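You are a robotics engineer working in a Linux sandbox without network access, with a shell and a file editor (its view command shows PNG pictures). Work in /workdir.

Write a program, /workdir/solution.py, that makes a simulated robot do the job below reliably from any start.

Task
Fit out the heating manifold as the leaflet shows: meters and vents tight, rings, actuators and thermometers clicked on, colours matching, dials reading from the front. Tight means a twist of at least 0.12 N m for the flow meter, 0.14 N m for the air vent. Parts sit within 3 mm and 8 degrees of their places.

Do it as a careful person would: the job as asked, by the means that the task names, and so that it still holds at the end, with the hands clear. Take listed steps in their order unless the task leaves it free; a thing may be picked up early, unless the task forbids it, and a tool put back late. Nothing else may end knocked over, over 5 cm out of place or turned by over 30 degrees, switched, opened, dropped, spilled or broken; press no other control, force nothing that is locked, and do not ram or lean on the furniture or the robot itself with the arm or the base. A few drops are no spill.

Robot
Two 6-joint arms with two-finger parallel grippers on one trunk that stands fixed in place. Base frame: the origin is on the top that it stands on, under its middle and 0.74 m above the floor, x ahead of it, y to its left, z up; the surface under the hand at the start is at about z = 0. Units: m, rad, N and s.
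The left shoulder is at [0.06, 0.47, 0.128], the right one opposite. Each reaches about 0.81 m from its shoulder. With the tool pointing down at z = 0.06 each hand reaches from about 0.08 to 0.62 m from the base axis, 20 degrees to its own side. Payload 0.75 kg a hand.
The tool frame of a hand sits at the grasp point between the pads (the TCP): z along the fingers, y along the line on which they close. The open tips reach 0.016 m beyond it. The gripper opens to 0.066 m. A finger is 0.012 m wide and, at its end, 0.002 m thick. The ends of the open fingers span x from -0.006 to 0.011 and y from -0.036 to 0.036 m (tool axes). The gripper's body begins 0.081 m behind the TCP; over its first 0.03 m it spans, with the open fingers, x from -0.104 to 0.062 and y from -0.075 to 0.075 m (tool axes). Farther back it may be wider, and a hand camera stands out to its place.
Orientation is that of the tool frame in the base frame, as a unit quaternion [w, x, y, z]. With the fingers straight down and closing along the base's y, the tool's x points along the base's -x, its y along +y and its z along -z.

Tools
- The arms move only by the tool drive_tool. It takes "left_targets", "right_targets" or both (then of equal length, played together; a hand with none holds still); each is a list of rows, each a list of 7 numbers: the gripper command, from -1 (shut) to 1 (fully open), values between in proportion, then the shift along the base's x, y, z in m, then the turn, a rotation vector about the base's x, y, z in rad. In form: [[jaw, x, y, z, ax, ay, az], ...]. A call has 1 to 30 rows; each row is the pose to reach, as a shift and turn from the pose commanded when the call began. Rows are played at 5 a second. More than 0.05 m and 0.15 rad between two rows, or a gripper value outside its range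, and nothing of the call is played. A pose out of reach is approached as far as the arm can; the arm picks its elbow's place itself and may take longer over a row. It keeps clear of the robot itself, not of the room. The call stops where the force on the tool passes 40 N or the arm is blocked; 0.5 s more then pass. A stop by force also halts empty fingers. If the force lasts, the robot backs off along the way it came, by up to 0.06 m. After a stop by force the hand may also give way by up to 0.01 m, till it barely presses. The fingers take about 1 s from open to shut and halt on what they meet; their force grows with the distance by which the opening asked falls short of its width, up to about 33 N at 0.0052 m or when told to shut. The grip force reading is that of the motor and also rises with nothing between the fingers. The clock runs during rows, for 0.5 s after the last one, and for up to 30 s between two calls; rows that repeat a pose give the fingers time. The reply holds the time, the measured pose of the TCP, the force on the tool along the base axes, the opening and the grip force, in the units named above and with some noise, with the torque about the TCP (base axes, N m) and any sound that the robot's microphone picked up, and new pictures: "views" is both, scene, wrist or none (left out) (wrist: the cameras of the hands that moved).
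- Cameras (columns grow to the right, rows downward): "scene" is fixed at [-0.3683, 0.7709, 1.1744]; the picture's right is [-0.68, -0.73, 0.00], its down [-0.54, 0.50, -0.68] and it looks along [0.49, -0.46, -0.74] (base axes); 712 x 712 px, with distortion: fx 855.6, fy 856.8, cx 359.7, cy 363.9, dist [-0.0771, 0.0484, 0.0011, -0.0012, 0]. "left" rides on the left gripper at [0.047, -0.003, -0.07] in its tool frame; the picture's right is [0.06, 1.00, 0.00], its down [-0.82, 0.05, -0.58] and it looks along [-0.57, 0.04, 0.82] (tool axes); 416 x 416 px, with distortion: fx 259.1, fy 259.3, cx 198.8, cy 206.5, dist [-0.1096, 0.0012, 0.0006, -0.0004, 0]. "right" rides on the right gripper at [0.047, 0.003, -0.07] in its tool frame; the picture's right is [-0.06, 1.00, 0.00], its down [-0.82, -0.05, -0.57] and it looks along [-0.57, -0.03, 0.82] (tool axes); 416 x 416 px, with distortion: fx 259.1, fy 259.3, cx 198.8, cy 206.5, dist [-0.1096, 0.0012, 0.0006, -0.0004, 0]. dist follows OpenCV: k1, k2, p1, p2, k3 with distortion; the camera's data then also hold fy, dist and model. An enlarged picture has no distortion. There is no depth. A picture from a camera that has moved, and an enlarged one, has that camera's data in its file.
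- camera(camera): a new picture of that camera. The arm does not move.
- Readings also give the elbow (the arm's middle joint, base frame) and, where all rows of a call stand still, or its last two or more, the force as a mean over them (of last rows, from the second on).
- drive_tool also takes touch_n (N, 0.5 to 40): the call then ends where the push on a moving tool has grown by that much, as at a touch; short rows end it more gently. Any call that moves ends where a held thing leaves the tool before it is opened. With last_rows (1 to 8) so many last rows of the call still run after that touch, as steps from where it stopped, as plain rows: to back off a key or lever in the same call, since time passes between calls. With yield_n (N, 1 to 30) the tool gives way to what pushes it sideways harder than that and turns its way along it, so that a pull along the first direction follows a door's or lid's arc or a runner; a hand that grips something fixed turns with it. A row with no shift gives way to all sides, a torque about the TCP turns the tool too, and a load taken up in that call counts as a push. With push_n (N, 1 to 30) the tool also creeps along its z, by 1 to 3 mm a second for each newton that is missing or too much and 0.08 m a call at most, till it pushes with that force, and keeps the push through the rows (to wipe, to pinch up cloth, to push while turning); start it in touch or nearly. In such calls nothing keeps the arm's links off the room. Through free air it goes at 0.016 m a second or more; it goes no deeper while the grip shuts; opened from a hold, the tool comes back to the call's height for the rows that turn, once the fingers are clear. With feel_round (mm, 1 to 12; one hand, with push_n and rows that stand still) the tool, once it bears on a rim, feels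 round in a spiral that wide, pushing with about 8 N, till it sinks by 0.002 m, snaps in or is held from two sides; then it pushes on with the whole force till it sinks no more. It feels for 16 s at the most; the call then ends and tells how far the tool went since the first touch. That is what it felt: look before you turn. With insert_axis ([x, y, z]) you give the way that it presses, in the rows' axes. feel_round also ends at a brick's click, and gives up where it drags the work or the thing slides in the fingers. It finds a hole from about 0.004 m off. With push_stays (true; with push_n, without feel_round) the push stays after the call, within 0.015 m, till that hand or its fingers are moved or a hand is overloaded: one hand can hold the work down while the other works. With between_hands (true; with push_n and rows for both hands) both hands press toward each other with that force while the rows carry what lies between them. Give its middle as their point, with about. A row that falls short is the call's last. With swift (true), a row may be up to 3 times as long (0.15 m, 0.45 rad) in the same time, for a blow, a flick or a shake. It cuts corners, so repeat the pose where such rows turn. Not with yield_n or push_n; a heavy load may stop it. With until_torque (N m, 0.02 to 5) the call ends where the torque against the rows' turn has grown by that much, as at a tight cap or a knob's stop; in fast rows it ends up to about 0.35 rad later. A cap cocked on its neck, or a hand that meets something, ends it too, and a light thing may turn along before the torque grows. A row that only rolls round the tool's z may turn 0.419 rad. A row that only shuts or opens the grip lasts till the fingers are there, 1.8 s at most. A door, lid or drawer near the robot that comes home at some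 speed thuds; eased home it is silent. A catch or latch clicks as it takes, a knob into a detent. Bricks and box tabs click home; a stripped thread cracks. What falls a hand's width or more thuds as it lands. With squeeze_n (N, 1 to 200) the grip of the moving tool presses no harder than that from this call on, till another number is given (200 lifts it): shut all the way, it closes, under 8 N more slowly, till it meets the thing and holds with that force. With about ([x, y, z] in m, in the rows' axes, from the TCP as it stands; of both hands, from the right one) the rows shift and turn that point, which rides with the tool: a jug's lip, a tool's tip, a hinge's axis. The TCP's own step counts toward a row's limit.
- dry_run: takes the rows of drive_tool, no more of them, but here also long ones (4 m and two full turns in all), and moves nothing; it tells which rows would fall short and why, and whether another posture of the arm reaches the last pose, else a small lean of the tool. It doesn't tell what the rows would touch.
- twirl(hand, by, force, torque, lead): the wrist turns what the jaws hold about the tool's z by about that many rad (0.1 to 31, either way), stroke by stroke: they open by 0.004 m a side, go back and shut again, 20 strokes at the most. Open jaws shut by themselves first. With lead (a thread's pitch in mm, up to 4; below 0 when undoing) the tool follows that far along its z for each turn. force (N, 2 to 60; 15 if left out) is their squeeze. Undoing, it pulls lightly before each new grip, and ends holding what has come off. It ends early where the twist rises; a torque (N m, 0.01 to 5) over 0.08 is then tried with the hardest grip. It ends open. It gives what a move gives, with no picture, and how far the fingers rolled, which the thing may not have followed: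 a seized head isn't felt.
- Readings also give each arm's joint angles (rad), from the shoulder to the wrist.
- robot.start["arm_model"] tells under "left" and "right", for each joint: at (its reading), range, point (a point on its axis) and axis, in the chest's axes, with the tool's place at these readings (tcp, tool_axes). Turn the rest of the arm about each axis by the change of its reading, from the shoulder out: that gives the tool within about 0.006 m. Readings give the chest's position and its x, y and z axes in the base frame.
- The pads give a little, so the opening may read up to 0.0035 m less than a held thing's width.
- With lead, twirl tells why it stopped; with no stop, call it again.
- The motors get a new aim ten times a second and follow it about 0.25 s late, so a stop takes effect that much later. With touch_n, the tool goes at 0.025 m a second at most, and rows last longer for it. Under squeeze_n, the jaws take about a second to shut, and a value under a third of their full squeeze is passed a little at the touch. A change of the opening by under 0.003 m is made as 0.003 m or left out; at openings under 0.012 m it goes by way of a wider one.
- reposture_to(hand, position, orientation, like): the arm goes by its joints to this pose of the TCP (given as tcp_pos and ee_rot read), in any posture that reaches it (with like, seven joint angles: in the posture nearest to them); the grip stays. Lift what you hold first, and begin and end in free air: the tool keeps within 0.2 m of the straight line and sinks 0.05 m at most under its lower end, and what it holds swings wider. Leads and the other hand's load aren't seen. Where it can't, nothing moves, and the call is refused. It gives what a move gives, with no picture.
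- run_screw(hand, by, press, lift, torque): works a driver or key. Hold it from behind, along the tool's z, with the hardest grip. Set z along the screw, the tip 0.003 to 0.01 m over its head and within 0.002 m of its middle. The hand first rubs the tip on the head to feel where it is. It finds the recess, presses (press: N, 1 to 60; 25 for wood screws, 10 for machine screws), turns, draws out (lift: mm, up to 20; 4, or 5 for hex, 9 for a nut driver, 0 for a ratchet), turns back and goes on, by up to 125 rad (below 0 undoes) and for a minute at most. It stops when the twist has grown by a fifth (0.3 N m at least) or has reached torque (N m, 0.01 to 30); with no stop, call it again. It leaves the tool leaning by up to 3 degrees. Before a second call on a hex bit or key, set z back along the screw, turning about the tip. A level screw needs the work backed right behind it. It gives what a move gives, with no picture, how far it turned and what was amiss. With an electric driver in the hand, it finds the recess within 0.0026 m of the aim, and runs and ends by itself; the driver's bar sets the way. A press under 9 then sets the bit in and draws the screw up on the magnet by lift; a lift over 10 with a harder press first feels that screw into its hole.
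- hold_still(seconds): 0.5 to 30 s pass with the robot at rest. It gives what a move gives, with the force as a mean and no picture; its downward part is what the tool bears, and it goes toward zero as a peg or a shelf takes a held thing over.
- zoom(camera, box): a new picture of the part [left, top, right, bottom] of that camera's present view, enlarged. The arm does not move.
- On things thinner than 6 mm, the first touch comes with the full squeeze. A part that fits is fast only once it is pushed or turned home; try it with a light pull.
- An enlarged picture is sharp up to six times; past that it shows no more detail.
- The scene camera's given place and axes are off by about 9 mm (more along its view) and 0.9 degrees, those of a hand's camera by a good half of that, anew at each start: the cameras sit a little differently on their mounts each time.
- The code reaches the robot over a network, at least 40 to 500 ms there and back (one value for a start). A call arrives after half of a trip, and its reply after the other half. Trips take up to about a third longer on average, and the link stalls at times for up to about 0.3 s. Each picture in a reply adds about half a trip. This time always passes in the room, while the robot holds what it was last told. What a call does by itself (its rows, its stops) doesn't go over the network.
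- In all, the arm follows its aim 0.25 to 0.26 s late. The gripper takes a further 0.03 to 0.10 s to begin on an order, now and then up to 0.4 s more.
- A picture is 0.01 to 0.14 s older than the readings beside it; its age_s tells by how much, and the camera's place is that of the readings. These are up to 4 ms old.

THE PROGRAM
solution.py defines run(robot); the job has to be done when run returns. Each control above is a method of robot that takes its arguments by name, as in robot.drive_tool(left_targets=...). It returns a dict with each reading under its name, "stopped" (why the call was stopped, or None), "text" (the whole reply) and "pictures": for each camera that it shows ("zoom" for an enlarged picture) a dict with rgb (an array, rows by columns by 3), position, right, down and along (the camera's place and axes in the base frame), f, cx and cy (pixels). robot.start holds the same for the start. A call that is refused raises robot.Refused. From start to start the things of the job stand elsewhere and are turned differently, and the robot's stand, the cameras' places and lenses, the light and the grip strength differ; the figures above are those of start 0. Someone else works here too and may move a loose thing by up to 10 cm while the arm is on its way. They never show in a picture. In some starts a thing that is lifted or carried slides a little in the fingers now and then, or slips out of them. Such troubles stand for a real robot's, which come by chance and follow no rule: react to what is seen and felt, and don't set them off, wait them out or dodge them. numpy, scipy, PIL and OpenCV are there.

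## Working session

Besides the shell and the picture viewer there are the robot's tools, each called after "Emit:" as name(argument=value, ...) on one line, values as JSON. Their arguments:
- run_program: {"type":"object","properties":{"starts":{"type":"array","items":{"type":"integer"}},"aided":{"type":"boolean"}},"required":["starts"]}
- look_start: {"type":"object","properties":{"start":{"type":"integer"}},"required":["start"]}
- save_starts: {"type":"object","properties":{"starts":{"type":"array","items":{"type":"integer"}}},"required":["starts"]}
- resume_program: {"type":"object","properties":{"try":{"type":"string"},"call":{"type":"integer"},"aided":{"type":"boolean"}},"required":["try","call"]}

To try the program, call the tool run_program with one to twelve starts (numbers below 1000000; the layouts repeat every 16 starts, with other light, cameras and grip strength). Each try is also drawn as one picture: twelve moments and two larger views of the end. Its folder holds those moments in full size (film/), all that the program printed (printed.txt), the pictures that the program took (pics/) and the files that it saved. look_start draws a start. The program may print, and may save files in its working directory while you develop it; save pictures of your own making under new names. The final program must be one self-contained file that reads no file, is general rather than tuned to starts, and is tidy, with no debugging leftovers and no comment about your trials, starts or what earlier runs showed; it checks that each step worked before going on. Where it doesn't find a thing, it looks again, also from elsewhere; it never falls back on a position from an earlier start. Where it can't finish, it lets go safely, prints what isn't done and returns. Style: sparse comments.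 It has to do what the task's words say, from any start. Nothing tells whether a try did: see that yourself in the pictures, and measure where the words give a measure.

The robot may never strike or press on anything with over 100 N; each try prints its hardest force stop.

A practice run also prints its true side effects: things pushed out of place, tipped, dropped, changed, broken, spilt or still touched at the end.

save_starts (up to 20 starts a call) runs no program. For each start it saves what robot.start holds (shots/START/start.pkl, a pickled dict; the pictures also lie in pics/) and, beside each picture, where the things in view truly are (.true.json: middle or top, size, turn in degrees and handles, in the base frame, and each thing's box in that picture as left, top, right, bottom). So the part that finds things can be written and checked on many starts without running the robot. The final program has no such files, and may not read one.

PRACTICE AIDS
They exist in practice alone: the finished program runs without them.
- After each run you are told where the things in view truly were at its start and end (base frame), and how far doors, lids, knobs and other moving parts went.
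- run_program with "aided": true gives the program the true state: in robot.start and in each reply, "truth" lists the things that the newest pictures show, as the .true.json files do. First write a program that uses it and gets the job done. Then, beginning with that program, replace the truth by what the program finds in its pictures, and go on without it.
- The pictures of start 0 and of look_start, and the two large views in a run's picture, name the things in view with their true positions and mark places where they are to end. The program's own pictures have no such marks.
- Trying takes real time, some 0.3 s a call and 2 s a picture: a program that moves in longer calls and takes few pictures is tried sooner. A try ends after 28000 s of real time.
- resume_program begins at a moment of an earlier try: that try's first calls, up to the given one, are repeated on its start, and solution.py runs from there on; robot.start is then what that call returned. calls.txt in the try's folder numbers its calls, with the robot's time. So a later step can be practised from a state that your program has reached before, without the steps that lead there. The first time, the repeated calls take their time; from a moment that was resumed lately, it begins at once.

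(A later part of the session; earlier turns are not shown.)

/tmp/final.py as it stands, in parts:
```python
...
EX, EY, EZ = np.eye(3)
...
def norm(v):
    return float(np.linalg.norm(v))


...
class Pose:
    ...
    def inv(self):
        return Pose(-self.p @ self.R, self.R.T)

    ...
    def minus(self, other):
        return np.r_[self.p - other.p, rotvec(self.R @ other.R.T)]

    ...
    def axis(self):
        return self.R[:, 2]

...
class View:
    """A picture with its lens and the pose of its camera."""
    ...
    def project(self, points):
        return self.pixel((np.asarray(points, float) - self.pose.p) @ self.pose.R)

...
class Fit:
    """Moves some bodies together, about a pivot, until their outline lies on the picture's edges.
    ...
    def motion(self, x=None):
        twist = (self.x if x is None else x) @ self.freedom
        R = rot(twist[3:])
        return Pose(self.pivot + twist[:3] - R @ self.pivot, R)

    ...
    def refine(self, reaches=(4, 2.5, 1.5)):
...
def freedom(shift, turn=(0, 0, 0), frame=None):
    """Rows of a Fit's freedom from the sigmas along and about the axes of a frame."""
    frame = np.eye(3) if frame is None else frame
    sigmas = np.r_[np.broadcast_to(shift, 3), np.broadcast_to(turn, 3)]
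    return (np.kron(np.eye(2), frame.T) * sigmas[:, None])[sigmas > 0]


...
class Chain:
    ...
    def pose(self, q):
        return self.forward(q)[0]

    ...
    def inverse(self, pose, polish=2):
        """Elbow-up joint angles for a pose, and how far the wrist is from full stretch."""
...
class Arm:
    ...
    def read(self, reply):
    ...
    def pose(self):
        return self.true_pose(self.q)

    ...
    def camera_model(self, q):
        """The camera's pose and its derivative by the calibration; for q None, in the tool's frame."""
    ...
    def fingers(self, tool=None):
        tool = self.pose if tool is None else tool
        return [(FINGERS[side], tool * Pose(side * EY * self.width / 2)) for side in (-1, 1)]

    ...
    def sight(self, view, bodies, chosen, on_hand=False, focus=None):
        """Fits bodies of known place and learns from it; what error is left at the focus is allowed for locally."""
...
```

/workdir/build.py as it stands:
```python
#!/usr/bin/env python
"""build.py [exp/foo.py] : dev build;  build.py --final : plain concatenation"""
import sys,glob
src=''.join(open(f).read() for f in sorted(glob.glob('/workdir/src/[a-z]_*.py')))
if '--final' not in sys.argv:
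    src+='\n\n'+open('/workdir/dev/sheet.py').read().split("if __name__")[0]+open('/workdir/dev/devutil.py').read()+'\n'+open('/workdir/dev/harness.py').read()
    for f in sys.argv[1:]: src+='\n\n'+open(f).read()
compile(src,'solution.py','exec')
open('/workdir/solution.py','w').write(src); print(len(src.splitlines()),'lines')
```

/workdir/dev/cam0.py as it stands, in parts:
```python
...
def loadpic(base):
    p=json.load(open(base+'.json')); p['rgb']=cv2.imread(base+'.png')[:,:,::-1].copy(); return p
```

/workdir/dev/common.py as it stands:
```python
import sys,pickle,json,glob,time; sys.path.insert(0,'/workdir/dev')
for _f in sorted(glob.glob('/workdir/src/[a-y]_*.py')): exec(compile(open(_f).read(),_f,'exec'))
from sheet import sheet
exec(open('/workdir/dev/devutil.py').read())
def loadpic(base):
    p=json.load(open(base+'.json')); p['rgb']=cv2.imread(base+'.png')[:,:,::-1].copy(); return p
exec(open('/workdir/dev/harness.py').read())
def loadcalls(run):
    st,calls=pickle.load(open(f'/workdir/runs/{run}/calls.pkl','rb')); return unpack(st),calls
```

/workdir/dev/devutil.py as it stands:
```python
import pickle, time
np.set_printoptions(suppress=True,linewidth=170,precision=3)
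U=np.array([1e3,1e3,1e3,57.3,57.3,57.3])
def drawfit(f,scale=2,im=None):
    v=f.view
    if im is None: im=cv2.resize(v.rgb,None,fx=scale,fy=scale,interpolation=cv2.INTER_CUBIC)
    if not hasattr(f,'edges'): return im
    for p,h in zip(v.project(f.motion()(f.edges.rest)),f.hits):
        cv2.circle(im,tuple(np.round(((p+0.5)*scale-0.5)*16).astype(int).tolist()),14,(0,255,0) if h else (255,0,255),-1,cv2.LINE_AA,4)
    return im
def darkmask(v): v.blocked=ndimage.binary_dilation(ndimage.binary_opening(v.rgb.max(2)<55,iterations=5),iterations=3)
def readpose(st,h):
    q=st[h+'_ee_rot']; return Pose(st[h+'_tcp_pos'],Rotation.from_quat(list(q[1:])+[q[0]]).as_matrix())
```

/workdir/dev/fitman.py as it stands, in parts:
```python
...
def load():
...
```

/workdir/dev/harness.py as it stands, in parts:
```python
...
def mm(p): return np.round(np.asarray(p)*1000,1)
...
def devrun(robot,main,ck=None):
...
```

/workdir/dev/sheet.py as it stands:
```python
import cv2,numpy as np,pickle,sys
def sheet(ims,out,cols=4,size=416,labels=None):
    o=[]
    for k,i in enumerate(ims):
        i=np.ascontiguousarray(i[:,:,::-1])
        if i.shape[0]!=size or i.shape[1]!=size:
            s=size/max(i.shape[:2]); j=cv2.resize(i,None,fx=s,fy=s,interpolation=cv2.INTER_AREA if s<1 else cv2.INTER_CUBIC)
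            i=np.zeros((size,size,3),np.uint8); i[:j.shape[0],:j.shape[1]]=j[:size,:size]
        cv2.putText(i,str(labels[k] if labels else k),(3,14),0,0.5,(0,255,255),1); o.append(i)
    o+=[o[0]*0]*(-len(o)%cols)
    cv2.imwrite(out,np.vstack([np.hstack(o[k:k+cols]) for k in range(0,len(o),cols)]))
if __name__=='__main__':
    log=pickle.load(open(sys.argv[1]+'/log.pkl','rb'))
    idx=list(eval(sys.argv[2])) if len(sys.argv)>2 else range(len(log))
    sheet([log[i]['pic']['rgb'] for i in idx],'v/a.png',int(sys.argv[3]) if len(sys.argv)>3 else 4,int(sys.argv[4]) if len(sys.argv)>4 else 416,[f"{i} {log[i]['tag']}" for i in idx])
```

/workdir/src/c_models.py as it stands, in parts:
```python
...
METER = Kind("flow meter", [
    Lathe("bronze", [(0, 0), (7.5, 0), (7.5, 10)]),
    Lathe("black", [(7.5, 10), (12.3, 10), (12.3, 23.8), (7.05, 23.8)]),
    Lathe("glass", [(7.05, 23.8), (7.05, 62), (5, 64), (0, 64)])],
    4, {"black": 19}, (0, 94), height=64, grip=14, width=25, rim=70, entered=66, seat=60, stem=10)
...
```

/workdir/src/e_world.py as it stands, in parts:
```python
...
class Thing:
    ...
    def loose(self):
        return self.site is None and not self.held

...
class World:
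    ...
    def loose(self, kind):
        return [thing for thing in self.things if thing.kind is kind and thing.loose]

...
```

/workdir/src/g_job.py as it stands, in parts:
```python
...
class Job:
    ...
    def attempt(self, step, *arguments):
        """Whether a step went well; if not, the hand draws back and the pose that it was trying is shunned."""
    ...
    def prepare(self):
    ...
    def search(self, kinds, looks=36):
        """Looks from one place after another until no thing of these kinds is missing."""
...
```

```bash
cd /workdir && cat exp/vents.py; cat dev/t_hold.py | head -30; grep -h -A14 "===== air vent on the supply" runs/04[78]_*/log.txt | grep "insert" | cut -c1-110 | awk '{print $7}' | sort | uniq -c; for f in runs/04[78]_*/log.txt runs/06[046]_*/log.txt; do awk '/===== /{v=($0~/air vent/)} v&&/insert/{printf "\n%s ", FILENAME; printf "%s %s %s %s %s ",$5,$6,$7,$8,$9; on=1} on&&/bear 3/{printf "| z %s ",$NF} on&&/site/{printf "site %s %s",$4,$5; on=0}' $f; done | cut -c1-150
```

```text
def main(job):
    job.prepare()
    for site in job.world.sites[:8]:
        job.fit(site)
def run(robot): devrun(robot,main)
exec(open('/workdir/dev/common.py').read())
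import os
def fits(w,view,arm):
    thing,tool=arm.held,arm.pose; thing.pose=tool*arm.hold
    bodies,pivot=[thing.body]+w.bodies([thing])+arm.fingers(),tool(EZ*0.01)
    snug=Fit(view,bodies,[0],pivot,freedom([0.0015,0.0015,0.0002],0,thing.pose.R),2.5).refine()
    slid=Fit(view,bodies,[0],pivot,freedom([0.004,0.001,0.004],[0.02,0.12,0],tool.R),2.5); slid.search((7,4),800).refine()
    return thing,tool,snug,slid
if __name__=='__main__':
    ims=[[],[]]
    for run,n in (('064_start9015',855),('064_start9015',910),('064_start9015',828),('064_start9015',1029)):
        w,v,a=load(f'/workdir/runs/{run}/v/{n}h.pkl'); th,tool,*F=fits(w,v,a)
        for k,f in enumerate(F):
            print(n,f.count,round(f.share,2),P6((tool.inv()*f.motion()*th.pose).minus(a.hold)))
            im=drawfit(f,4); c=(v.project(th.middle)*4).astype(int); ims[k].append(np.pad(im,((200,200),(200,200),(0,0)))[c[1]:c[1]+400,c[0]:c[0]+400])
    cv2.imwrite('/workdir/v/a.png',np.vstack([np.hstack(r) for r in ims])[...,::-1])
      3 ]

runs/047_start1297/log.txt 343.1 -174.4 64. ] R | z 64.9 site True 62.7
runs/047_start1297/log.txt 258.1 -173.9 64. ] R | z 64.8 site True 64.3
runs/047_start1299/log.txt 288.1 -110. 64. ] R | z 63.9 site True 64.4
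runs/047_start1299/log.txt 203.1 -110.3 64. ] L | z 64.8 site True 62.6
runs/047_start1301/log.txt 351.5 -167.9 64. ] R | z 64.1 site True 64.3
runs/047_start1301/log.txt 266.5 -168. 64. ] R | z 64.1 site True 64.4
runs/047_start1302/log.txt 85.1 64. ] L [293.1 | z 64.7 site True 65.2
runs/047_start1302/log.txt 85.5 64. ] L [209.9 | z 65.6 site True 65.6
runs/047_start1305/log.txt 368.7 -160.9 64. ] R | z 64.1 site True 64.0
runs/047_start1305/log.txt 283.7 -161.7 64. ] R | z 64.6 site True 63.7
runs/047_start1307/log.txt 358.2 -114.9 64. ] R | z 64.4 site True 65.3
runs/047_start1307/log.txt 273.2 -115.6 64. ] R | z 64.6 site True 64.2
runs/047_start1308/log.txt 339.3 -201.5 64. ] R | z 65.1 site True 64.7
runs/047_start1308/log.txt 254.3 -202.7 64. ] R | z 64.9 site True 64.6
runs/047_start1309/log.txt -84.4 64. ] L [354. | z 64.0 site True 63.4
runs/047_start1309/log.txt -83.7 64. ] L [272.6 | z 64.6 site True 64.4
runs/047_start1311/log.txt -55.3 64. ] R [361.9 | z 64.2 site True 63.9
runs/047_start1311/log.txt -55.8 64. ] L [280.9 | z 64.2 site True 63.5
runs/047_start1315/log.txt 319.9 -104.8 64. ] R | z 65.2 site True 65.0
runs/047_start1315/log.txt 234.9 -104.8 64. ] R | z 64.5 site True 65.1
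runs/047_start2003/log.txt 316.7 -124.7 64. ] R | z 64.3 site True 64.5
runs/047_start2003/log.txt 231.7 -125.9 64. ] R | z 64.3 site True 63.7
runs/047_start2005/log.txt 354.3 -175.6 64. ] R | z 64.5 site True 64.3
runs/047_start2005/log.txt 269.3 -175.9 64. ] R | z 63.9 site True 64.4
runs/048_start1297/log.txt 343.1 -174.4 64. ] R | z 64.3 site True 64.7
runs/048_start1297/log.txt 258.1 -173.9 64. ] R | z 64.8 site True 64.6
runs/048_start1312/log.txt -81.2 64. ] L [368.4 | z 64.0 site True 63.2
runs/048_start1312/log.txt -81.3 64. ] L [286.5 | z 64.0 site True 64.5
runs/048_start1313/log.txt 336.6 -175.6 64. ] R | z 64.6 site True 63.8
runs/048_start1313/log.txt 251.6 -176.1 64. ] R | z 64.2 site True 63.8
runs/048_start1314/log.txt 350.1 -127.4 64. ] R | z 63.8 site True 63.3
runs/048_start1314/log.txt 265.1 -126.9 64. ] R | z 64.7 site True 63.8
runs/048_start1316/log.txt 384.5 -158.5 64. ] R | z 64.4 site True 64.2
runs/048_start1316/log.txt 299.5 -160. 64. ] R | z 64.5 site True 64.4
runs/048_start1319/log.txt 352.4 -177.2 64. ] R | z 64.6 site True 65.3
runs/048_start1319/log.txt 267.4 -176.4 64. ] R | z 64.9 site True 64.1
runs/048_start1320/log.txt 356.3 -100.7 64. ] R | z 64.6 site True 65.0
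runs/048_start1320/log.txt 271.3 -100.8 64. ] L | z 63.9 site True 65.1
runs/048_start1322/log.txt 349.3 -118.1 64. ] R | z 64.6 site True 64.8
runs/048_start1322/log.txt 264.3 -118.8 64. ] R | z 64.6 site True 65.2
runs/048_start1323/log.txt 336. -116.6 64. ] R | z 64.7 site True 65.4
runs/048_start1323/log.txt 251. -115.9 64. ] R | z 64.5 site True 65.3
runs/048_start1324/log.txt 370.6 -196.9 64. ] R | z 64.4 site True 63.0
runs/048_start1324/log.txt 285.6 -196.3 64. ] R | z 64.2 site True 62.9
runs/048_start1325/log.txt -48.1 64. ] R [350.2 | z 64.6 site True 64.4
runs/048_start1325/log.txt -48.8 64. ] L [265.5 | z 64.5 site True 64.8
runs/048_start1326/log.txt 321.2 -185.4 64. ] R | z 64.2 site True 65.0
runs/048_start1326/log.txt 236.2 -185.4 64. ] R | z 64.5 site True 63.9
runs/060_start8022/log.txt 69. 64. ] L [301.9 | z 66.8 site True 64.9
runs/060_start8022/log.txt 69.3 64. ] L [215.9 | z 65.2 site True 64.3
runs/060_start8039/log.txt 353.1 -179. 64. ] R | z 64.1 site True 64.3
runs/060_start8039/log.txt 268.1 -179.8 64. ] R | z 64.0 site True 63.1
runs/064_start9008/log.txt -56.5 64. ] L [335.9 | z 63.8 site True 62.8
runs/064_start9008/log.txt -56.3 64. ] L [254.2 | z 64.2 site True 63.1
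runs/064_start9015/log.txt 349.1 -172.4 64. ] R | z 64.1 site True 64.3
runs/064_start9015/log.txt 264.2 -172. 64. ] R | z 64.2 site True 64.2
runs/066_start9020/log.txt 327.1 -225. 64. ] R | z 64.8 site True 64.2
runs/066_start9020/log.txt 242.1 -223.4 64. ] R | z 64.2 site True 63.0
```

```bash
cd /workdir && cat > exp/vent2.py <<'E'
def main(job):
    job.prepare()
    for site in job.world.sites[4:6]:
        for k in range(8):
            if site.thing: break
            job.attempt(job.deliver if job.active.held else job.fetch,site)
def run(robot): devrun(robot,main)
E
python build.py exp/vent2.py
```

```text
2421 lines
```

Emit:
run_program(starts=[12000], aided=true)

```text
start 12000: the program ran to its end; ended at 277 s after 134 calls; force stops 0; side effects: none; picture: runs/071_start12000/film.png
truly, at the start (base frame, m): lock collar middle [0.21, 0.491, 0.006], turned 7.0 degrees; lock collar middle [0.506, 0.5, 0.006], turned 38.0 degrees; lock collar middle [0.073, 0.188, 0.006], turned 140.0 degrees; lock collar middle [0.163, 0.338, 0.006], turned -123.0 degrees; flow meter middle [0.337, 0.561, 0.05], turned -77.0 degrees; valve adapter ring middle [0.129, -0.108, 0.006], turned -89.0 degrees; yellow actuator middle [0.168, -0.322, 0.021], turned -29.0 degrees; flow meter middle [0.349, 0.509, 0.05], turned -77.0 degrees; valve adapter ring middle [0.177, -0.246, 0.006], turned -111.0 degrees; green actuator middle [0.405, -0.174, 0.026], turned -85.0 degrees; flow meter middle [0.36, 0.457, 0.05], turned -77.0 degrees; valve adapter ring middle [0.328, -0.179, 0.006], turned -124.0 degrees; orange actuator middle [0.446, -0.318, 0.026], turned -118.0 degrees; flow meter middle [0.372, 0.406, 0.05], turned -77.0 degrees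; valve adapter ring middle [0.25, -0.255, 0.006], turned -63.0 degrees; purple actuator middle [0.47, -0.181, 0.026], turned -75.0 degrees
truly, at the end (base frame, m): lock collar middle [0.506, 0.5, 0.006], turned 38.0 degrees; lock collar middle [0.073, 0.188, 0.006], turned 140.0 degrees; lock collar middle [0.163, 0.338, 0.006], turned -123.0 degrees; flow meter middle [0.337, 0.561, 0.05], turned -77.0 degrees; valve adapter ring middle [0.129, -0.108, 0.006], turned -89.0 degrees; yellow actuator middle [0.168, -0.322, 0.021], turned -29.0 degrees; flow meter middle [0.348, 0.509, 0.05], turned -77.0 degrees; valve adapter ring middle [0.177, -0.246, 0.006], turned -111.0 degrees; green actuator middle [0.405, -0.174, 0.026], turned -85.0 degrees; flow meter middle [0.36, 0.457, 0.05], turned -77.0 degrees; valve adapter ring middle [0.328, -0.179, 0.006], turned -124.0 degrees; orange actuator middle [0.446, -0.318, 0.026], turned -118.0 degrees; flow meter middle [0.372, 0.406, 0.05], turned -77.0 degrees; valve adapter ring middle [0.25, -0.255, 0.006], turned -63.0 degrees; purple actuator middle [0.47, -0.181, 0.026], turned -75.0 degrees; air vent middle [0.27, -0.073, 0.093], turned -33.0 degrees
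calls 134 pics 59 sim 277s real 249s cpu 49s mishaps 0
```

```bash
cd /workdir && cp old/final_069.py solution.py; cut -c1-200 runs/071_start12000/log.txt | grep -v "found\|permits"; ls runs/071_start12000/v | tr '\n' ' '
```

```text
[5 8s] furniture 108 [(array([303.7,  82. ]), 0.01), (array([457.8,  92.3]), 0.26), (array([314.4, 493.6]), 0.23)]
[7 23s]    sight True 844/0.86 cam change [-15.4  23.1  -1.9   0.4  -0.4  -2.8] local [0. 0. 0.]
[10 26s]    sight True 760/0.85 cam change [-0.7 -2.5 -0.1 -0.2  0.2 -0. ] local [0. 0. 0.]
[13 29s]    sight True 642/0.88 cam change [ 0.3 -1.   0.   0.2  0.  -0.1] local [0. 0. 0.]
[16 33s]    sight True 672/0.80 cam change [ 0.4  0.1  1.4 -0.   0.   0.1] local [0. 0. 0.]
[18 37s]    sight True 689/0.91 cam change [-0.3 -0.1 -0.1 -0.  -0.1 -0. ] local [0. 0. 0.]
[21 39s]    sight True 615/0.88 cam change [-0.  -0.2 -0.3  0.   0.1  0. ] local [0. 0. 0.]
[23 43s]    sight True 874/0.89 cam change [ 0.1  0.1 -0.1 -0.   0.  -0. ] local [0. 0. 0.]
[23 43s]    sight True 271/0.99 cam change [ 0.2  0.1 -0.1  0.   0.   0. ] local [0. 0. 0.]
[27 53s]    sight True 676/0.83 cam change [-3.8 18.4 -5.7  1.6  1.1  2.4] local [0. 0. 0.]
[30 57s]    sight True 860/0.90 cam change [ 0.1  2.   0.3  0.3 -0.1 -0. ] local [0. 0. 0.]
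[32 60s]    sight True 686/0.78 cam change [ 1.4  0.1  1.  -0.2  0.2 -0.1] local [0. 0. 0.]
[35 64s]    sight True 792/0.83 cam change [ 0.5 -0.7  0.4 -0.   0.1 -0. ] local [0. 0. 0.]
[38 67s]    sight True 750/0.81 cam change [ 0.4 -0.1  0.1  0.1  0.1  0. ] local [0. 0. 0.]
[41 70s]    sight True 697/0.80 cam change [-0.1  0.2 -0.1  0.  -0.  -0. ] local [0. 0. 0.]
[44 74s]    sight True 745/0.81 cam change [ 0. -0.  0.  0.  0.  0.] local [0. 0. 0.]
[44 74s]    sight True 271/0.99 cam change [ 0.1 -0.1 -0.   0.  -0.   0. ] local [0. 0. 0.]
[44 74s] search [('flow meter', 3), ('air vent', 2), ('lock collar', 2), ('orange actuator', 1), ('red thermometer', 1)]
[46 88s]    sight False 44/0.98 cam change [0. 0. 0. 0. 0. 0.] local [0. 0. 0.]
[46 88s]    dial 1.0
[46 88s]    dial 0.0
[63 134s]    sight False 0/0.00 cam change [0. 0. 0. 0. 0. 0.] local [0. 0. 0.]
[65 139s]    sight False 52/1.00 cam change [0. 0. 0. 0. 0. 0.] local [0. 0. 0.]
[75 165s]    sight False 0/0.00 cam change [0. 0. 0. 0. 0. 0.] local [0. 0. 0.]
[82 182s]    sight False 0/0.00 cam change [0. 0. 0. 0. 0. 0.] local [0. 0. 0.]
[90 199s]    sight False 0/0.00 cam change [0. 0. 0. 0. 0. 0.] local [0. 0. 0.]
[93 205s]    sight False 0/0.00 cam change [0. 0. 0. 0. 0. 0.] local [0. 0. 0.]
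[96 212s]    sight False 0/0.00 cam change [0. 0. 0. 0. 0. 0.] local [0. 0. 0.]
[98 217s] searched, missing []
[98 217s] -- fetch
[98 217s] choose air vent@[279.4 512.7  18. ] tilt 0 L [283.9 511.5  64.5] yaw 345 tilt 11 q [-0.05 -0.13  2.31 -0.08  1.11 -0.3 ] cost 1.0
[100 221s]    sight False 0/0.00 cam change [0. 0. 0. 0. 0. 0.] local [0. 0. 0.]
[101 224s]    settle 0.7 of 2.0 in 0
[102 225s]    settle 0.4 of 1.1 in 0
[103 226s]    shut 26.6
[104 228s] -- deliver
[107 235s]    hold ['88/0.38', '85/0.36'] change [0. 0. 0. 0. 0. 0.] slant 11.3 w 26.6 
[107 235s]    insert [346.9 -55.8  64. ] L [345.7 -51.4 110.4] yaw 105 tilt 11 q [1.07 0.93 0.47 0.04 1.5  2.88]
[108 237s]    settle 0.8 of 0.9 in 0
[110 240s]    bear 3 miss [-0.1  1.   1.5] F [  6.7 -10.5  10.1] origin z 65.6
[111 242s]    bear 0 miss [-0.   0.3  0.1] F [-5.  10.  -6.6] origin z 65.7
[115 244s]    site True 63.8 92/0.76 
[115 244s] -- fetch
[115 244s] choose air vent@[267.3 564.4  18.5] tilt 0 L [271.8 565.6  64.9] yaw 15 tilt 11 q [-0.33 -0.12  2.3  -0.03  1.12 -0.09] cost 0.4
[117 252s]    sight False 0/0.00 cam change [0.1 0.1 0.1 0.  0.  0. ] local [0. 0. 0.]
[117 252s]    dial 0.0
[119 256s]    settle 0.4 of 2.0 in 1
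[122 259s]    settle 0.7 of 1.1 in 2
[123 260s]    shut 26.8
[124 262s] -- deliver
[127 267s]    hold ['141/0.73', '95/0.38'] change [-0.2  0.2 -0.1 -0.  -0.   0. ] slant 11.3 w 26.8 
[127 267s]    insert [261.9 -56.3  64. ] L [264.1 -53.  112. ] yaw 60 tilt 11 q [1.16 0.79 0.74 0.15 1.46 2.17]
[128 270s]    settle 0.4 of 0.9 in 0
[130 273s]    bear 3 miss [-0.   0.3  0.1] F [-5.3 12.5 -1.9] origin z 64.1
[131 274s]    bear 0 miss [0.1 0.1 0.1] F [ 2.8 -7.4 -0.7] origin z 64.2
[134 277s]    site True 63.9 114/0.95 
10.pkl 100.pkl 107.pkl 107h.pkl 115.pkl 115s.pkl 117.pkl 127.pkl 127h.pkl 13.pkl 134.pkl 134s.pkl 16.pkl 18.pkl 21.pkl 23.pkl 27.pkl 30.pkl 32.pkl 35.pkl 38.pkl 41.pkl 44.pkl 46.pkl 50.pkl 54.pkl 59.pkl 63.pkl 65.pkl 67.pkl 7.pkl 71.pkl 73.pkl 75.pkl 78.pkl 82.pkl 86.pkl 90.pkl 93.pkl 96.pkl 98.pkl scene.pkl 
```

```bash
cd /workdir && cat > dev/t_hold6.py <<'E'
__name__='x'; exec(open('/workdir/dev/t_hold.py').read())
def case(n):
    w,v0,a=load('/workdir/runs/071_start12000/v/107h.pkl')
    if n==0: return w,v0,a
    v=View(loadpic(f'/workdir/runs/070_start12000/pics/{n}_left'))
    a.reading=v.given*a.mount.inv(); v.q=a.q=a.chain.inverse(a.reading)[0]; a.local=np.zeros(3); v.pose=a.camera_model(v.q)[0]; v.casts=v0.casts
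    for s in w.sites[:4]:
        t=w.loose(METER)[0]; t.pose=s.pose; t.site=s
    a.held.pose=a.pose*a.hold; site=w.sites[4]
    r=a.sight(v,w.bodies()+a.fingers(),[0],focus=site.pose.p+EZ*0.015); a.held.pose=a.pose*a.hold
    print('sight',r,'local',mm(a.local),'vent origin rel. site',mm(a.held.pose.p-site.pose.p),'tilt',np.degrees(np.arccos(a.held.pose.axis[2])).round(1))
    return w,v,a
ims=[]
for n in (0,573,604):
    w,view,arm=case(n)
    thing,tool=arm.held,arm.pose; thing.pose=tool*arm.hold
    bodies,pivot=[thing.body]+w.bodies([thing])+arm.fingers(),tool(EZ*0.01)
    snug=Fit(view,bodies,[0],pivot,freedom([0.0015,0.0015,0.0002],0,thing.pose.R),2.5).refine()
    play=freedom([0.004,0.001,0.004],[0.02,0.12,0],tool.R)
    F=[Fit(view,bodies,[0],pivot,play,2.5).search((7,4),800).refine()]
    for sunk,turn in itertools.product((0,1),(-3,-1.5,0,1.5,3)):
        f=Fit(view,bodies,[0],pivot,play,2.5); f.x[[2,4]]=sunk,turn; F.append(f.refine())
    print(n)
    for f in [snug]+F:
        d=(f.motion()*thing.pose).minus(snug.motion()*thing.pose)
        print('  ',f.count,round(f.share,2),'dz',mm(d[2]),'deg',np.degrees(norm(d[3:])).round(1),P6((tool.inv()*f.motion()*thing.pose).minus(arm.hold)))
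    row=[]
    for f in (snug,max(F,key=lambda f:f.count*f.share)):
        im=drawfit(f,4); c=(view.project(thing.middle)*4).astype(int); row.append(np.pad(im,((260,260),(260,260),(0,0)))[c[1]+40:c[1]+560,c[0]:c[0]+520])
    ims.append(np.vstack(row))
cv2.imwrite('/workdir/v/a.png',np.hstack(ims)[...,::-1])
E
python dev/t_hold6.py
```

```text
0
   70 0.4 dz 0.0 deg 0.0 [ 1.5 -0.   0.3  0.  -0.   0. ]
   79 0.45 dz -3.1 deg 1.7 [ 0.3  0.5  3.2 -0.4  1.6  0. ]
   86 0.46 dz -0.7 deg 1.4 [ 2.   0.1  1.1 -0.2  1.4 -0. ]
   90 0.46 dz -0.6 deg 1.6 [ 2.1  0.1  1.1 -0.2  1.5  0. ]
   93 0.48 dz -1.3 deg 2.1 [ 2.   0.3  1.7 -0.3  2.   0. ]
   102 0.43 dz 2.1 deg 5.2 [ 3.8  0.1 -1.3 -0.   5.2  0. ]
   51 0.2 dz 3.4 deg 7.6 [ 5.8 -0.5 -2.3  0.8  7.6  0. ]
   26 0.15 dz -6.1 deg 2.3 [-0.7  0.1  6.1  0.1 -2.3  0. ]
   23 0.15 dz -4.2 deg 5.5 [-3.9 -0.1  3.4  0.5 -5.5  0. ]
   97 0.48 dz -0.7 deg 1.7 [ 2.1  0.1  1.1 -0.2  1.7  0. ]
   88 0.38 dz -3.3 deg 12.4 [ 7.1  0.7  4.8 -0.4 12.4  0. ]
   85 0.36 dz -0.8 deg 14.6 [10.  -0.9  2.9  1.3 14.5  0. ]
sight True local [-0.   0.1 -0.2] vent origin rel. site [ 0.  -3.6 25.9] tilt 1.8
573
   104 0.52 dz 0.0 deg 0.0 [ 0.  -0.1  0.  -0.   0.  -0. ]
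   102 0.43 dz -5.2 deg 7.3 [ 0.8 -0.2  5.5  0.2  7.3 -0. ]
   35 0.2 dz -5.1 deg 1.2 [-1.8  0.2  4.9 -0.  -1.2  0. ]
   45 0.29 dz -2.6 deg 2.5 [-3.4  0.   1.9  0.4 -2.5 -0. ]
   105 0.52 dz -0.1 deg 0.8 [ 0.4 -0.5  0.3  0.4  0.7  0. ]
   90 0.37 dz 0.5 deg 15.0 [ 9.7 -0.2  1.7  0.3 15.  -0. ]
   94 0.39 dz 0.6 deg 15.3 [10.   0.2  1.7 -0.1 15.3 -0. ]
   22 0.15 dz -7.4 deg 6.5 [-0.1 -0.1  7.6  0.  -6.5  0. ]
   27 0.16 dz -6.2 deg 1.4 [-2.2  0.1  5.8  0.1 -1.4  0. ]
   104 0.51 dz -0.3 deg 0.7 [ 0.3 -0.3  0.4  0.2  0.7  0. ]
   107 0.51 dz -0.3 deg 0.8 [ 0.3 -0.3  0.4  0.3  0.7 -0. ]
   94 0.4 dz 1.3 deg 15.8 [10.8 -0.4  1.1  0.5 15.8  0. ]
sight True local [-0.  -0.  -0.1] vent origin rel. site [ 1.8 -0.3 23.1] tilt 1.2
604
   98 0.51 dz 0.0 deg 0.0 [-1.   0.3 -0.3 -0.   0.   0. ]
   121 0.62 dz 2.5 deg 0.7 [ 0.1 -0.1 -2.6  0.1 -0.7  0. ]
   32 0.19 dz -2.4 deg 1.7 [-1.2  0.6  2.1 -0.6 -1.6  0. ]
   56 0.35 dz 1.6 deg 9.1 [-6.8  0.3 -3.3 -0.6 -9.1  0. ]
   118 0.62 dz 2.5 deg 0.7 [ 0.1 -0.1 -2.7 -0.  -0.7  0. ]
   126 0.62 dz 1.9 deg 0.3 [ 0.1 -0.  -2.   0.2 -0.2  0. ]
   83 0.32 dz 2.7 deg 11.3 [ 7.9  1.3 -1.1 -0.7 11.3  0. ]
   49 0.28 dz -0.5 deg 1.2 [-0.7  0.2  0.2 -0.3 -1.2 -0. ]
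   32 0.19 dz -3.4 deg 2.8 [-2.2  0.2  2.9 -0.1 -2.8 -0. ]
   106 0.6 dz 1.7 deg 0.9 [-0.2 -0.1 -1.9  0.  -0.9 -0. ]
   115 0.68 dz 1.6 deg 0.2 [ 0.  -0.1 -1.7  0.2 -0.1  0. ]
   77 0.32 dz 4.4 deg 20.0 [15.2 -0.6 -1.2  0.9 20.  -0. ]
```

View /workdir/v/a.png

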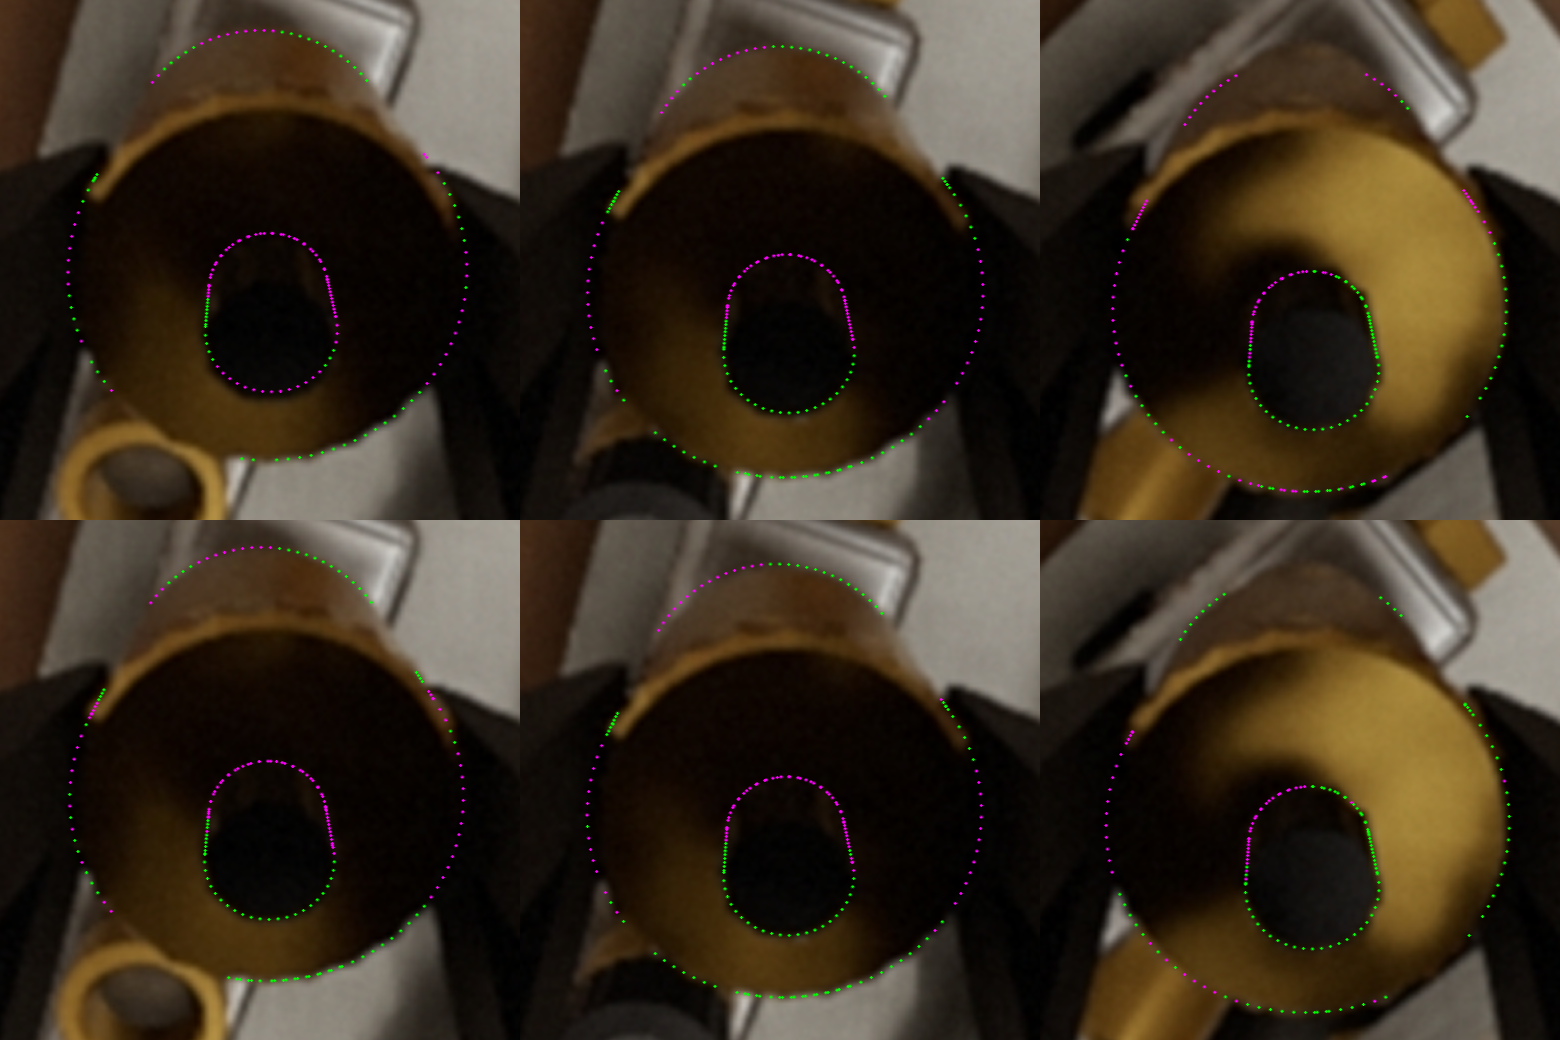

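```bash
cd /workdir && ls runs/071_start12000/pics | grep png | sort -n | tail -12 | tr '\n' ' '; cat > /tmp/t5.py <<'E'
exec(open('/workdir/dev/common.py').read())
def pose(run,n):
    w,v0,a=load('/workdir/runs/071_start12000/v/107h.pkl')
    v=View(loadpic(f'/workdir/runs/{run}/pics/{n}_left'))
    a.reading=v.given*a.mount.inv(); q,slack=a.chain.inverse(a.reading); v.q=a.q=q; a.local=np.zeros(3); v.pose=a.camera_model(v.q)[0]; v.casts=v0.casts
    site=w.sites[4]; P=a.pose*a.hold
    print(run,n,'tool-site',mm(a.pose.p-site.pose.p*(1,1,0)),'vent would be',mm(P.p-site.pose.p*(1,1,0)),'axis',np.degrees(P.axis[:2]).round(1),'q',q.round(3),'slack',mm(slack))
for n in sys.argv[1:]: pose('071_start12000',int(n))
for n in (573,583,585,589): pose('070_start12000',n)
E
grep -n "def follow" -B62 -A50 src/d_*.py | sed -n 1,175p
```

```text
114_right.png 118_left.png 120_left.png 123_left.png 130_left.png 131_left.png 138_left.png 139_left.png 142_left.png 152_left.png 153_left.png 160_left.png 288-        while len(poses) > 1 and not stopped:
289-            rows = []
290-            for pose in poses[1:31]:
291-                row = pose.minus(poses[0])
292-                if rows and norm(row[3:]) > 2.6:
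293-                    break
294-                rows.append(row)
295-            poses = poses[len(rows):]
296-            stopped = self.send(rows, aims[-1] if bearing else None)
297-        if stopped and not bearing:
298-            raise Mishap(stopped)
299-
300-    def roll(self, by):
301-        """Turns the last joint alone, clockwise as seen from the wrist; returns the twist that it meets."""
302-        count, sense = int(abs(by) / 0.415) + 1, np.sign(self.chain.axes[5] @ self.chain.tool.axis)
303-        rows = [np.r_[0, 0, 0, self.aim[:, 2] * by * (k + 1) / count] for k in range(count)]
304-        self.lean[5] = sense * np.sign(by)
305-        stopped = self.send(rows, self.present_aim() + sense * by * np.eye(6)[5])
306-        if stopped:
307-            raise Mishap(stopped)
308-        return -self.torque @ self.reading.axis
309-
310-    def anchor(self):
311-        """Tells the arm outright where it is, so that the way in which the tool is aimed is known."""
312-        aim = self.chain.pose(self.q + self.lag(self.q, 0))
313-        x, y, z, w = Rotation.from_matrix(aim.R).as_quat()
314-        self.read(self.robot.reposture_to(hand=self.name, position=floats(aim.p), orientation=floats([w, x, y, z]),
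315-                                          like=floats(np.insert(self.q, 2, 0))))
316-        self.aim, self.target, self.lean = aim.R, None, np.zeros(6)
317-
318-    def way(self, corners, start=None, step=0.01):
319-        """Joint angles along a way from corner to corner (true poses) that bends round the shoulder."""
320-        way, centre = [self.q if start is None else start], self.shoulder * (1, 1, 0)
321-        for corner in corners:
322-            first, last = way[-1], self.joints_for(self.within_reach(corner))[0]
323-            begin = self.true_pose(first)
324-            a, b = begin.p - centre, corner.p - centre
325-            turn = heading(b) - heading(a)
326-            b, axis = rot(-EZ * turn) @ b, rot(-EZ * turn) @ corner.axis
327-            count = int(max(norm(corner.p - begin.p), abs(last[5] - first[5]) / 10, norm(axis - begin.axis) / 3) / step)
328-            for t in np.arange(1, count + 1) / (count + 1):
329-                bent = Pose(a + t * (b - a), rot(t * swing(begin.axis, axis)) @ begin.R)
330-                q = self.joints_for(self.within_reach(Pose(centre, rot(EZ * t * turn)) * bent), 0)[0]
331-                q[5] = first[5] + t * (last[5] - first[5])
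332-                way.append(q)
333-            way.append(last)
334-        return np.array(way)
335-
336-    def permits(self, tool, opening):
337-        """Whether the robot would let the hand come down to a pose, which it won't close to its own body."""
338-        if self.cramp(tool) < -0.04 and not self.near_trunk(tool):
339-            return True
340-        deeper = tool.moved(0.002 * (unit(self.shoulder - tool.p) - EZ))
341-        way = self.way([self.pose.moved(EZ * 0.1), tool.moved(EZ * 0.15), deeper], step=0.03)
342-        origin = Pose(self.chain.pose(self.present_aim()).p, self.aim)
343-        rows = [self.chain.pose(way[k]).minus(origin) for k in np.linspace(1, len(way) - 1, 14).round().astype(int)]
344-        for before, row in zip(rows, rows[1:]):
345-            if before[3:] @ row[3:] < -4:
346-                row[3:] -= 2 * np.pi * unit(row[3:])
347-        reply = self.robot.dry_run(**{self.name + "_targets": [[2 * opening / OPEN - 1] + floats(row) for row in rows]})
348-        return not re.search(r"14 \(row \d+: the arm would meet (?!the other)", reply["text"])
349-
350:    def follow(self, corners, speed=0.04, jaw=None, bearing=False):
351-        """Goes along the corners at so many metres a row, easing out at the end."""
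352-        way = self.way(corners)
353-        steps = [self.chain.pose(b).minus(self.chain.pose(a)) for a, b in zip(way, way[1:])]
354-        cost = np.r_[0, np.cumsum([max(norm(s[:3]) / speed, norm(s[3:]) / 0.125, 1e-6) for s in steps])]
355-        marks, rate = [cost[-1]], min(0.004 / speed, 0.5)
356-        while marks[-1] > 1e-9:
357-            marks.append(max(marks[-1] - min(rate, 0.35 + 0.5 * marks[-1]), 0))
358-            rate = min(2 * rate, 1)
359-        stops = np.array([np.interp(marks[::-1], cost, way[:, j]) for j in range(6)]).T
360-        aims = [self.present_aim()]
361-        for before, q in zip(stops, stops[1:]):
362-            self.lean = np.clip(self.lean + (q - before) / 0.001, -1, 1)
363-            aims.append(q + self.lag(q, self.lean))
364-        self.play(aims, jaw, bearing)
365-
366-    def nudge(self, goal):
367-        """A short move in which each joint that has to turn is taken through its dead band."""
368-        aims = [self.present_aim()]
369-        wanted = self.joints_for(goal)[0] - self.q
370-        turns = np.abs(wanted) > (0.0005, 0.0006, 0.0007, 0.0015, 0.0015, 0.006)
371-        wanted, self.lean = wanted * turns, np.where(turns, np.sign(wanted), self.lean)
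372-        step = self.chain.jacobian(self.q) @ wanted
373-        count = int(max(norm(step[:3]) / 0.006, norm(step[3:]) / 0.05)) + 1
374-        aims += [q + self.lag(q, self.lean) for q in np.linspace(self.q, self.q + wanted, count + 1)[1:]]
375-        self.play(aims + aims[-1:])
376-
377-    def settle(self, goal, tolerance, point=(0, 0, TIP), tries=3):
378-        """Nudges until a point that rides with the tool is where the goal puts it; returns the miss."""
379-        goal = self.within_reach(goal)
380-        for left in range(tries, -1, -1):
381-            miss = norm((goal(point) - self.pose(point)) * (1, 1, 0.5))
382-            if not left or miss < tolerance and norm(goal.minus(self.pose)[3:]) < 0.02:
383-                return miss
384-            self.nudge(goal)
385-
386-    def bear(self, goal, force=0.0):
387-        """Aims at a pose near by and bears straight down there, whatever holds the hand back."""
388-        q = self.joints_for(goal)[0]
389-        loaded = q - force * self.chain.jacobian(q)[2] / STIFFNESS
390-        first = self.present_aim()
391-        self.lean = np.clip((loaded - self.q) / 0.005, -1, 1)
392-        last = loaded + self.lag(q, self.lean)
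393-        count = int(norm(self.chain.pose(last).p - self.chain.pose(first).p) / 0.006) + 1
394-        self.play([*np.linspace(first, last, count + 1), last], bearing=True)
395-
396-    def grip(self, opening):
397-        self.play([self.present_aim()] * 2, opening, self.target is not None)
398-
399-
400-def hand_pose(p, yaw, tilt=0.0):
```

```bash
cd /workdir && python /tmp/t5.py 131 139; python - <<'E'
import pickle
st,calls=pickle.load(open('/workdir/runs/071_start12000/calls.pkl','rb'))
import numpy as np
for c in calls[104:116]:
    r=c[3]; print(c[0],c[1],round(r['t'],1),len(c[2].get('left_targets',[])),r.get('left_tcp_pos'),r.get('left_joint angles'),r.get('left_ft_force'),r.get('stopped'))
E
grep -n "def within_reach" -A16 src/d_*.py; grep -n "def reaches" -A6 src/d_*.py; grep -n "def joints_for" -A12 src/d_*.py;  grep -n "def inverse" -A32 src/d_*.py
```

```text
071_start12000 131 tool-site [  0.1   4.4 128.2] vent would be [ 1.8 -0.5 81.9] axis [-0.7  0.5] q [1.071 0.947 0.39  0.035 1.558 2.883] slack 2.9
071_start12000 139 tool-site [ -1.9   4.5 156.2] vent would be [  0.7  -3.1 110.3] axis [-1.8  3.9] q [1.069 0.855 0.483 0.048 1.497 2.872] slack 6.2
070_start12000 573 tool-site [ -2.2   1.6 132.4] vent would be [ 0.1 -3.8 86.2] axis [-1.3  1.2] q [1.078 0.93  0.412 0.03  1.536 2.886] slack 3.5
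070_start12000 583 tool-site [  0.1   1.3 161.3] vent would be [  3.4  -6.3 115.4] axis [-2.7  4. ] q [1.074 0.893 0.393 0.033 1.539 2.89 ] slack 2.9
070_start12000 585 tool-site [ -0.2   1.9 160.2] vent would be [  3.   -5.7 114.3] axis [-2.6  3.9] q [1.074 0.888 0.406 0.033 1.533 2.89 ] slack 3.3
070_start12000 589 tool-site [ -0.1   1.3 187.5] vent would be [  4.3  -8.4 142.1] axis [-4.   6.5] q [1.074 0.858 0.379 0.034 1.538 2.889] slack 2.6
105 drive_tool 234.6 28 [0.3511, -0.0771, 0.133] [1.07, 0.939, 0.0, 0.4, 0.037, 1.546, 2.882] [-5.6, 12.4, -3.4] None
163:    def within_reach(self, pose):
164-        """The pose, with the fingers swung outwards as far as the arm needs to get there."""
165-        sideways = unit(np.cross(pose.p - self.shoulder, EZ))
166-        for angle in np.arange(0, 1.0, 0.01):
167-            swung = pose.moved(0, sideways * angle)
168-            if norm(swung(self.chain.wrist_in_tool) - self.shoulder) < self.chain.upper + self.chain.fore - 0.004:
169-                if swung.p[2] < 0.06 or self.joints_for(swung, 0)[0][4] < self.chain.limits[4, 1] - 0.04:
170-                    break
171-        return swung
172-
173-    def camera_model(self, q):
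174-        """The camera's pose and its derivative by the calibration; for q None, in the tool's frame."""
175-        slope = np.zeros((6, 18))
176-        if q is None:
177-            slope[:, 6:12] = np.eye(6)
178-            return self.true_mount, slope
179-        tool = self.true_pose(q)
159:    def reaches(self, pose, spare=0.007):
160-        q, slack = self.joints_for(pose, 0)
161-        return slack > spare and self.allows(q)
162-
163-    def within_reach(self, pose):
164-        """The pose, with the fingers swung outwards as far as the arm needs to get there."""
165-        sideways = unit(np.cross(pose.p - self.shoulder, EZ))
139:    def joints_for(self, pose, polish=2):
140-        q, slack = self.chain.inverse(self.base().inv() * pose, polish)
141-        return q - self.error[:6], slack
142-
143-    def allows(self, q):
144-        inside = np.all((q > self.chain.limits[:, 0] + 0.05) & (q < self.chain.limits[:, 1] - 0.05))
145-        return inside and abs(q[3]) < 1.5 and q[4] > 0.25
146-
147-    def cramp(self, tool):
148-        """By about how much a pose is too near to the arm's foot."""
149-        return np.max(FOOT_DISTANCES - np.linalg.norm(tool(HAND_POINTS) - (*self.shoulder[:2], 0.03), axis=1))
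150-
151-    def near_trunk(self, tool):
64:    def inverse(self, pose, polish=2):
65-        """Elbow-up joint angles for a pose, and how far the wrist is from full stretch."""
66-        def elevation(v):
67-            return np.arctan2(v[2], v[0])
68-
69-        to = pose(self.wrist_in_tool) - self.shoulder
70-        slack = self.upper + self.fore - norm(to)
71-        span = np.clip(norm(to), 0.05, self.upper + self.fore - 1e-4)
72-        upper = np.arctan2(to[2], np.hypot(*to[:2])) + np.arccos(
73-            (self.upper ** 2 + span ** 2 - self.fore ** 2) / (2 * self.upper * span))
74-        bend = np.arccos((span ** 2 - self.upper ** 2 - self.fore ** 2) / (2 * self.upper * self.fore))
75-        q = np.zeros(6)
76-        q[0] = np.arctan2(to[1], to[0]) * self.axes[0][2]
77-        q[1] = elevation(self.elbow - self.shoulder) - upper
78-        q[2] = wrap(elevation(self.wrist - self.elbow) - (upper - bend) - q[1])
79-        rest = self.pose(q).R.T @ pose.R
80-        roll, pitch = self.tool.R.T @ self.axes[3], self.tool.R.T @ self.axes[4]
81-        frame = np.c_[roll, pitch, np.cross(roll, pitch)]
82-        q[3:] = Rotation.from_matrix(frame.T @ rest @ frame).as_euler("XYX")
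83-        q[5] *= np.sign(self.axes[3] @ self.axes[5])
84-        for _ in range(polish if slack > 0.002 else 0):
85-            q += np.linalg.lstsq(self.jacobian(q), pose.minus(self.pose(q)), rcond=1e-3)[0]
86-        return q, slack
87-
88-
89-class Arm:
90-    """An arm that learns from its camera where its hand truly is, and allows for its joints' friction."""
91-
92-    def __init__(self, robot, name):
93-        self.robot, self.name = robot, name
94-        self.chain = Chain(robot.start["arm_model"][name], robot.start["chest position"])
95-        self.forget()
96-        self.lean = np.zeros(6)Traceback (most recent call last):
  File "<stdin>", line 5, in <module>
KeyError: 't'
```

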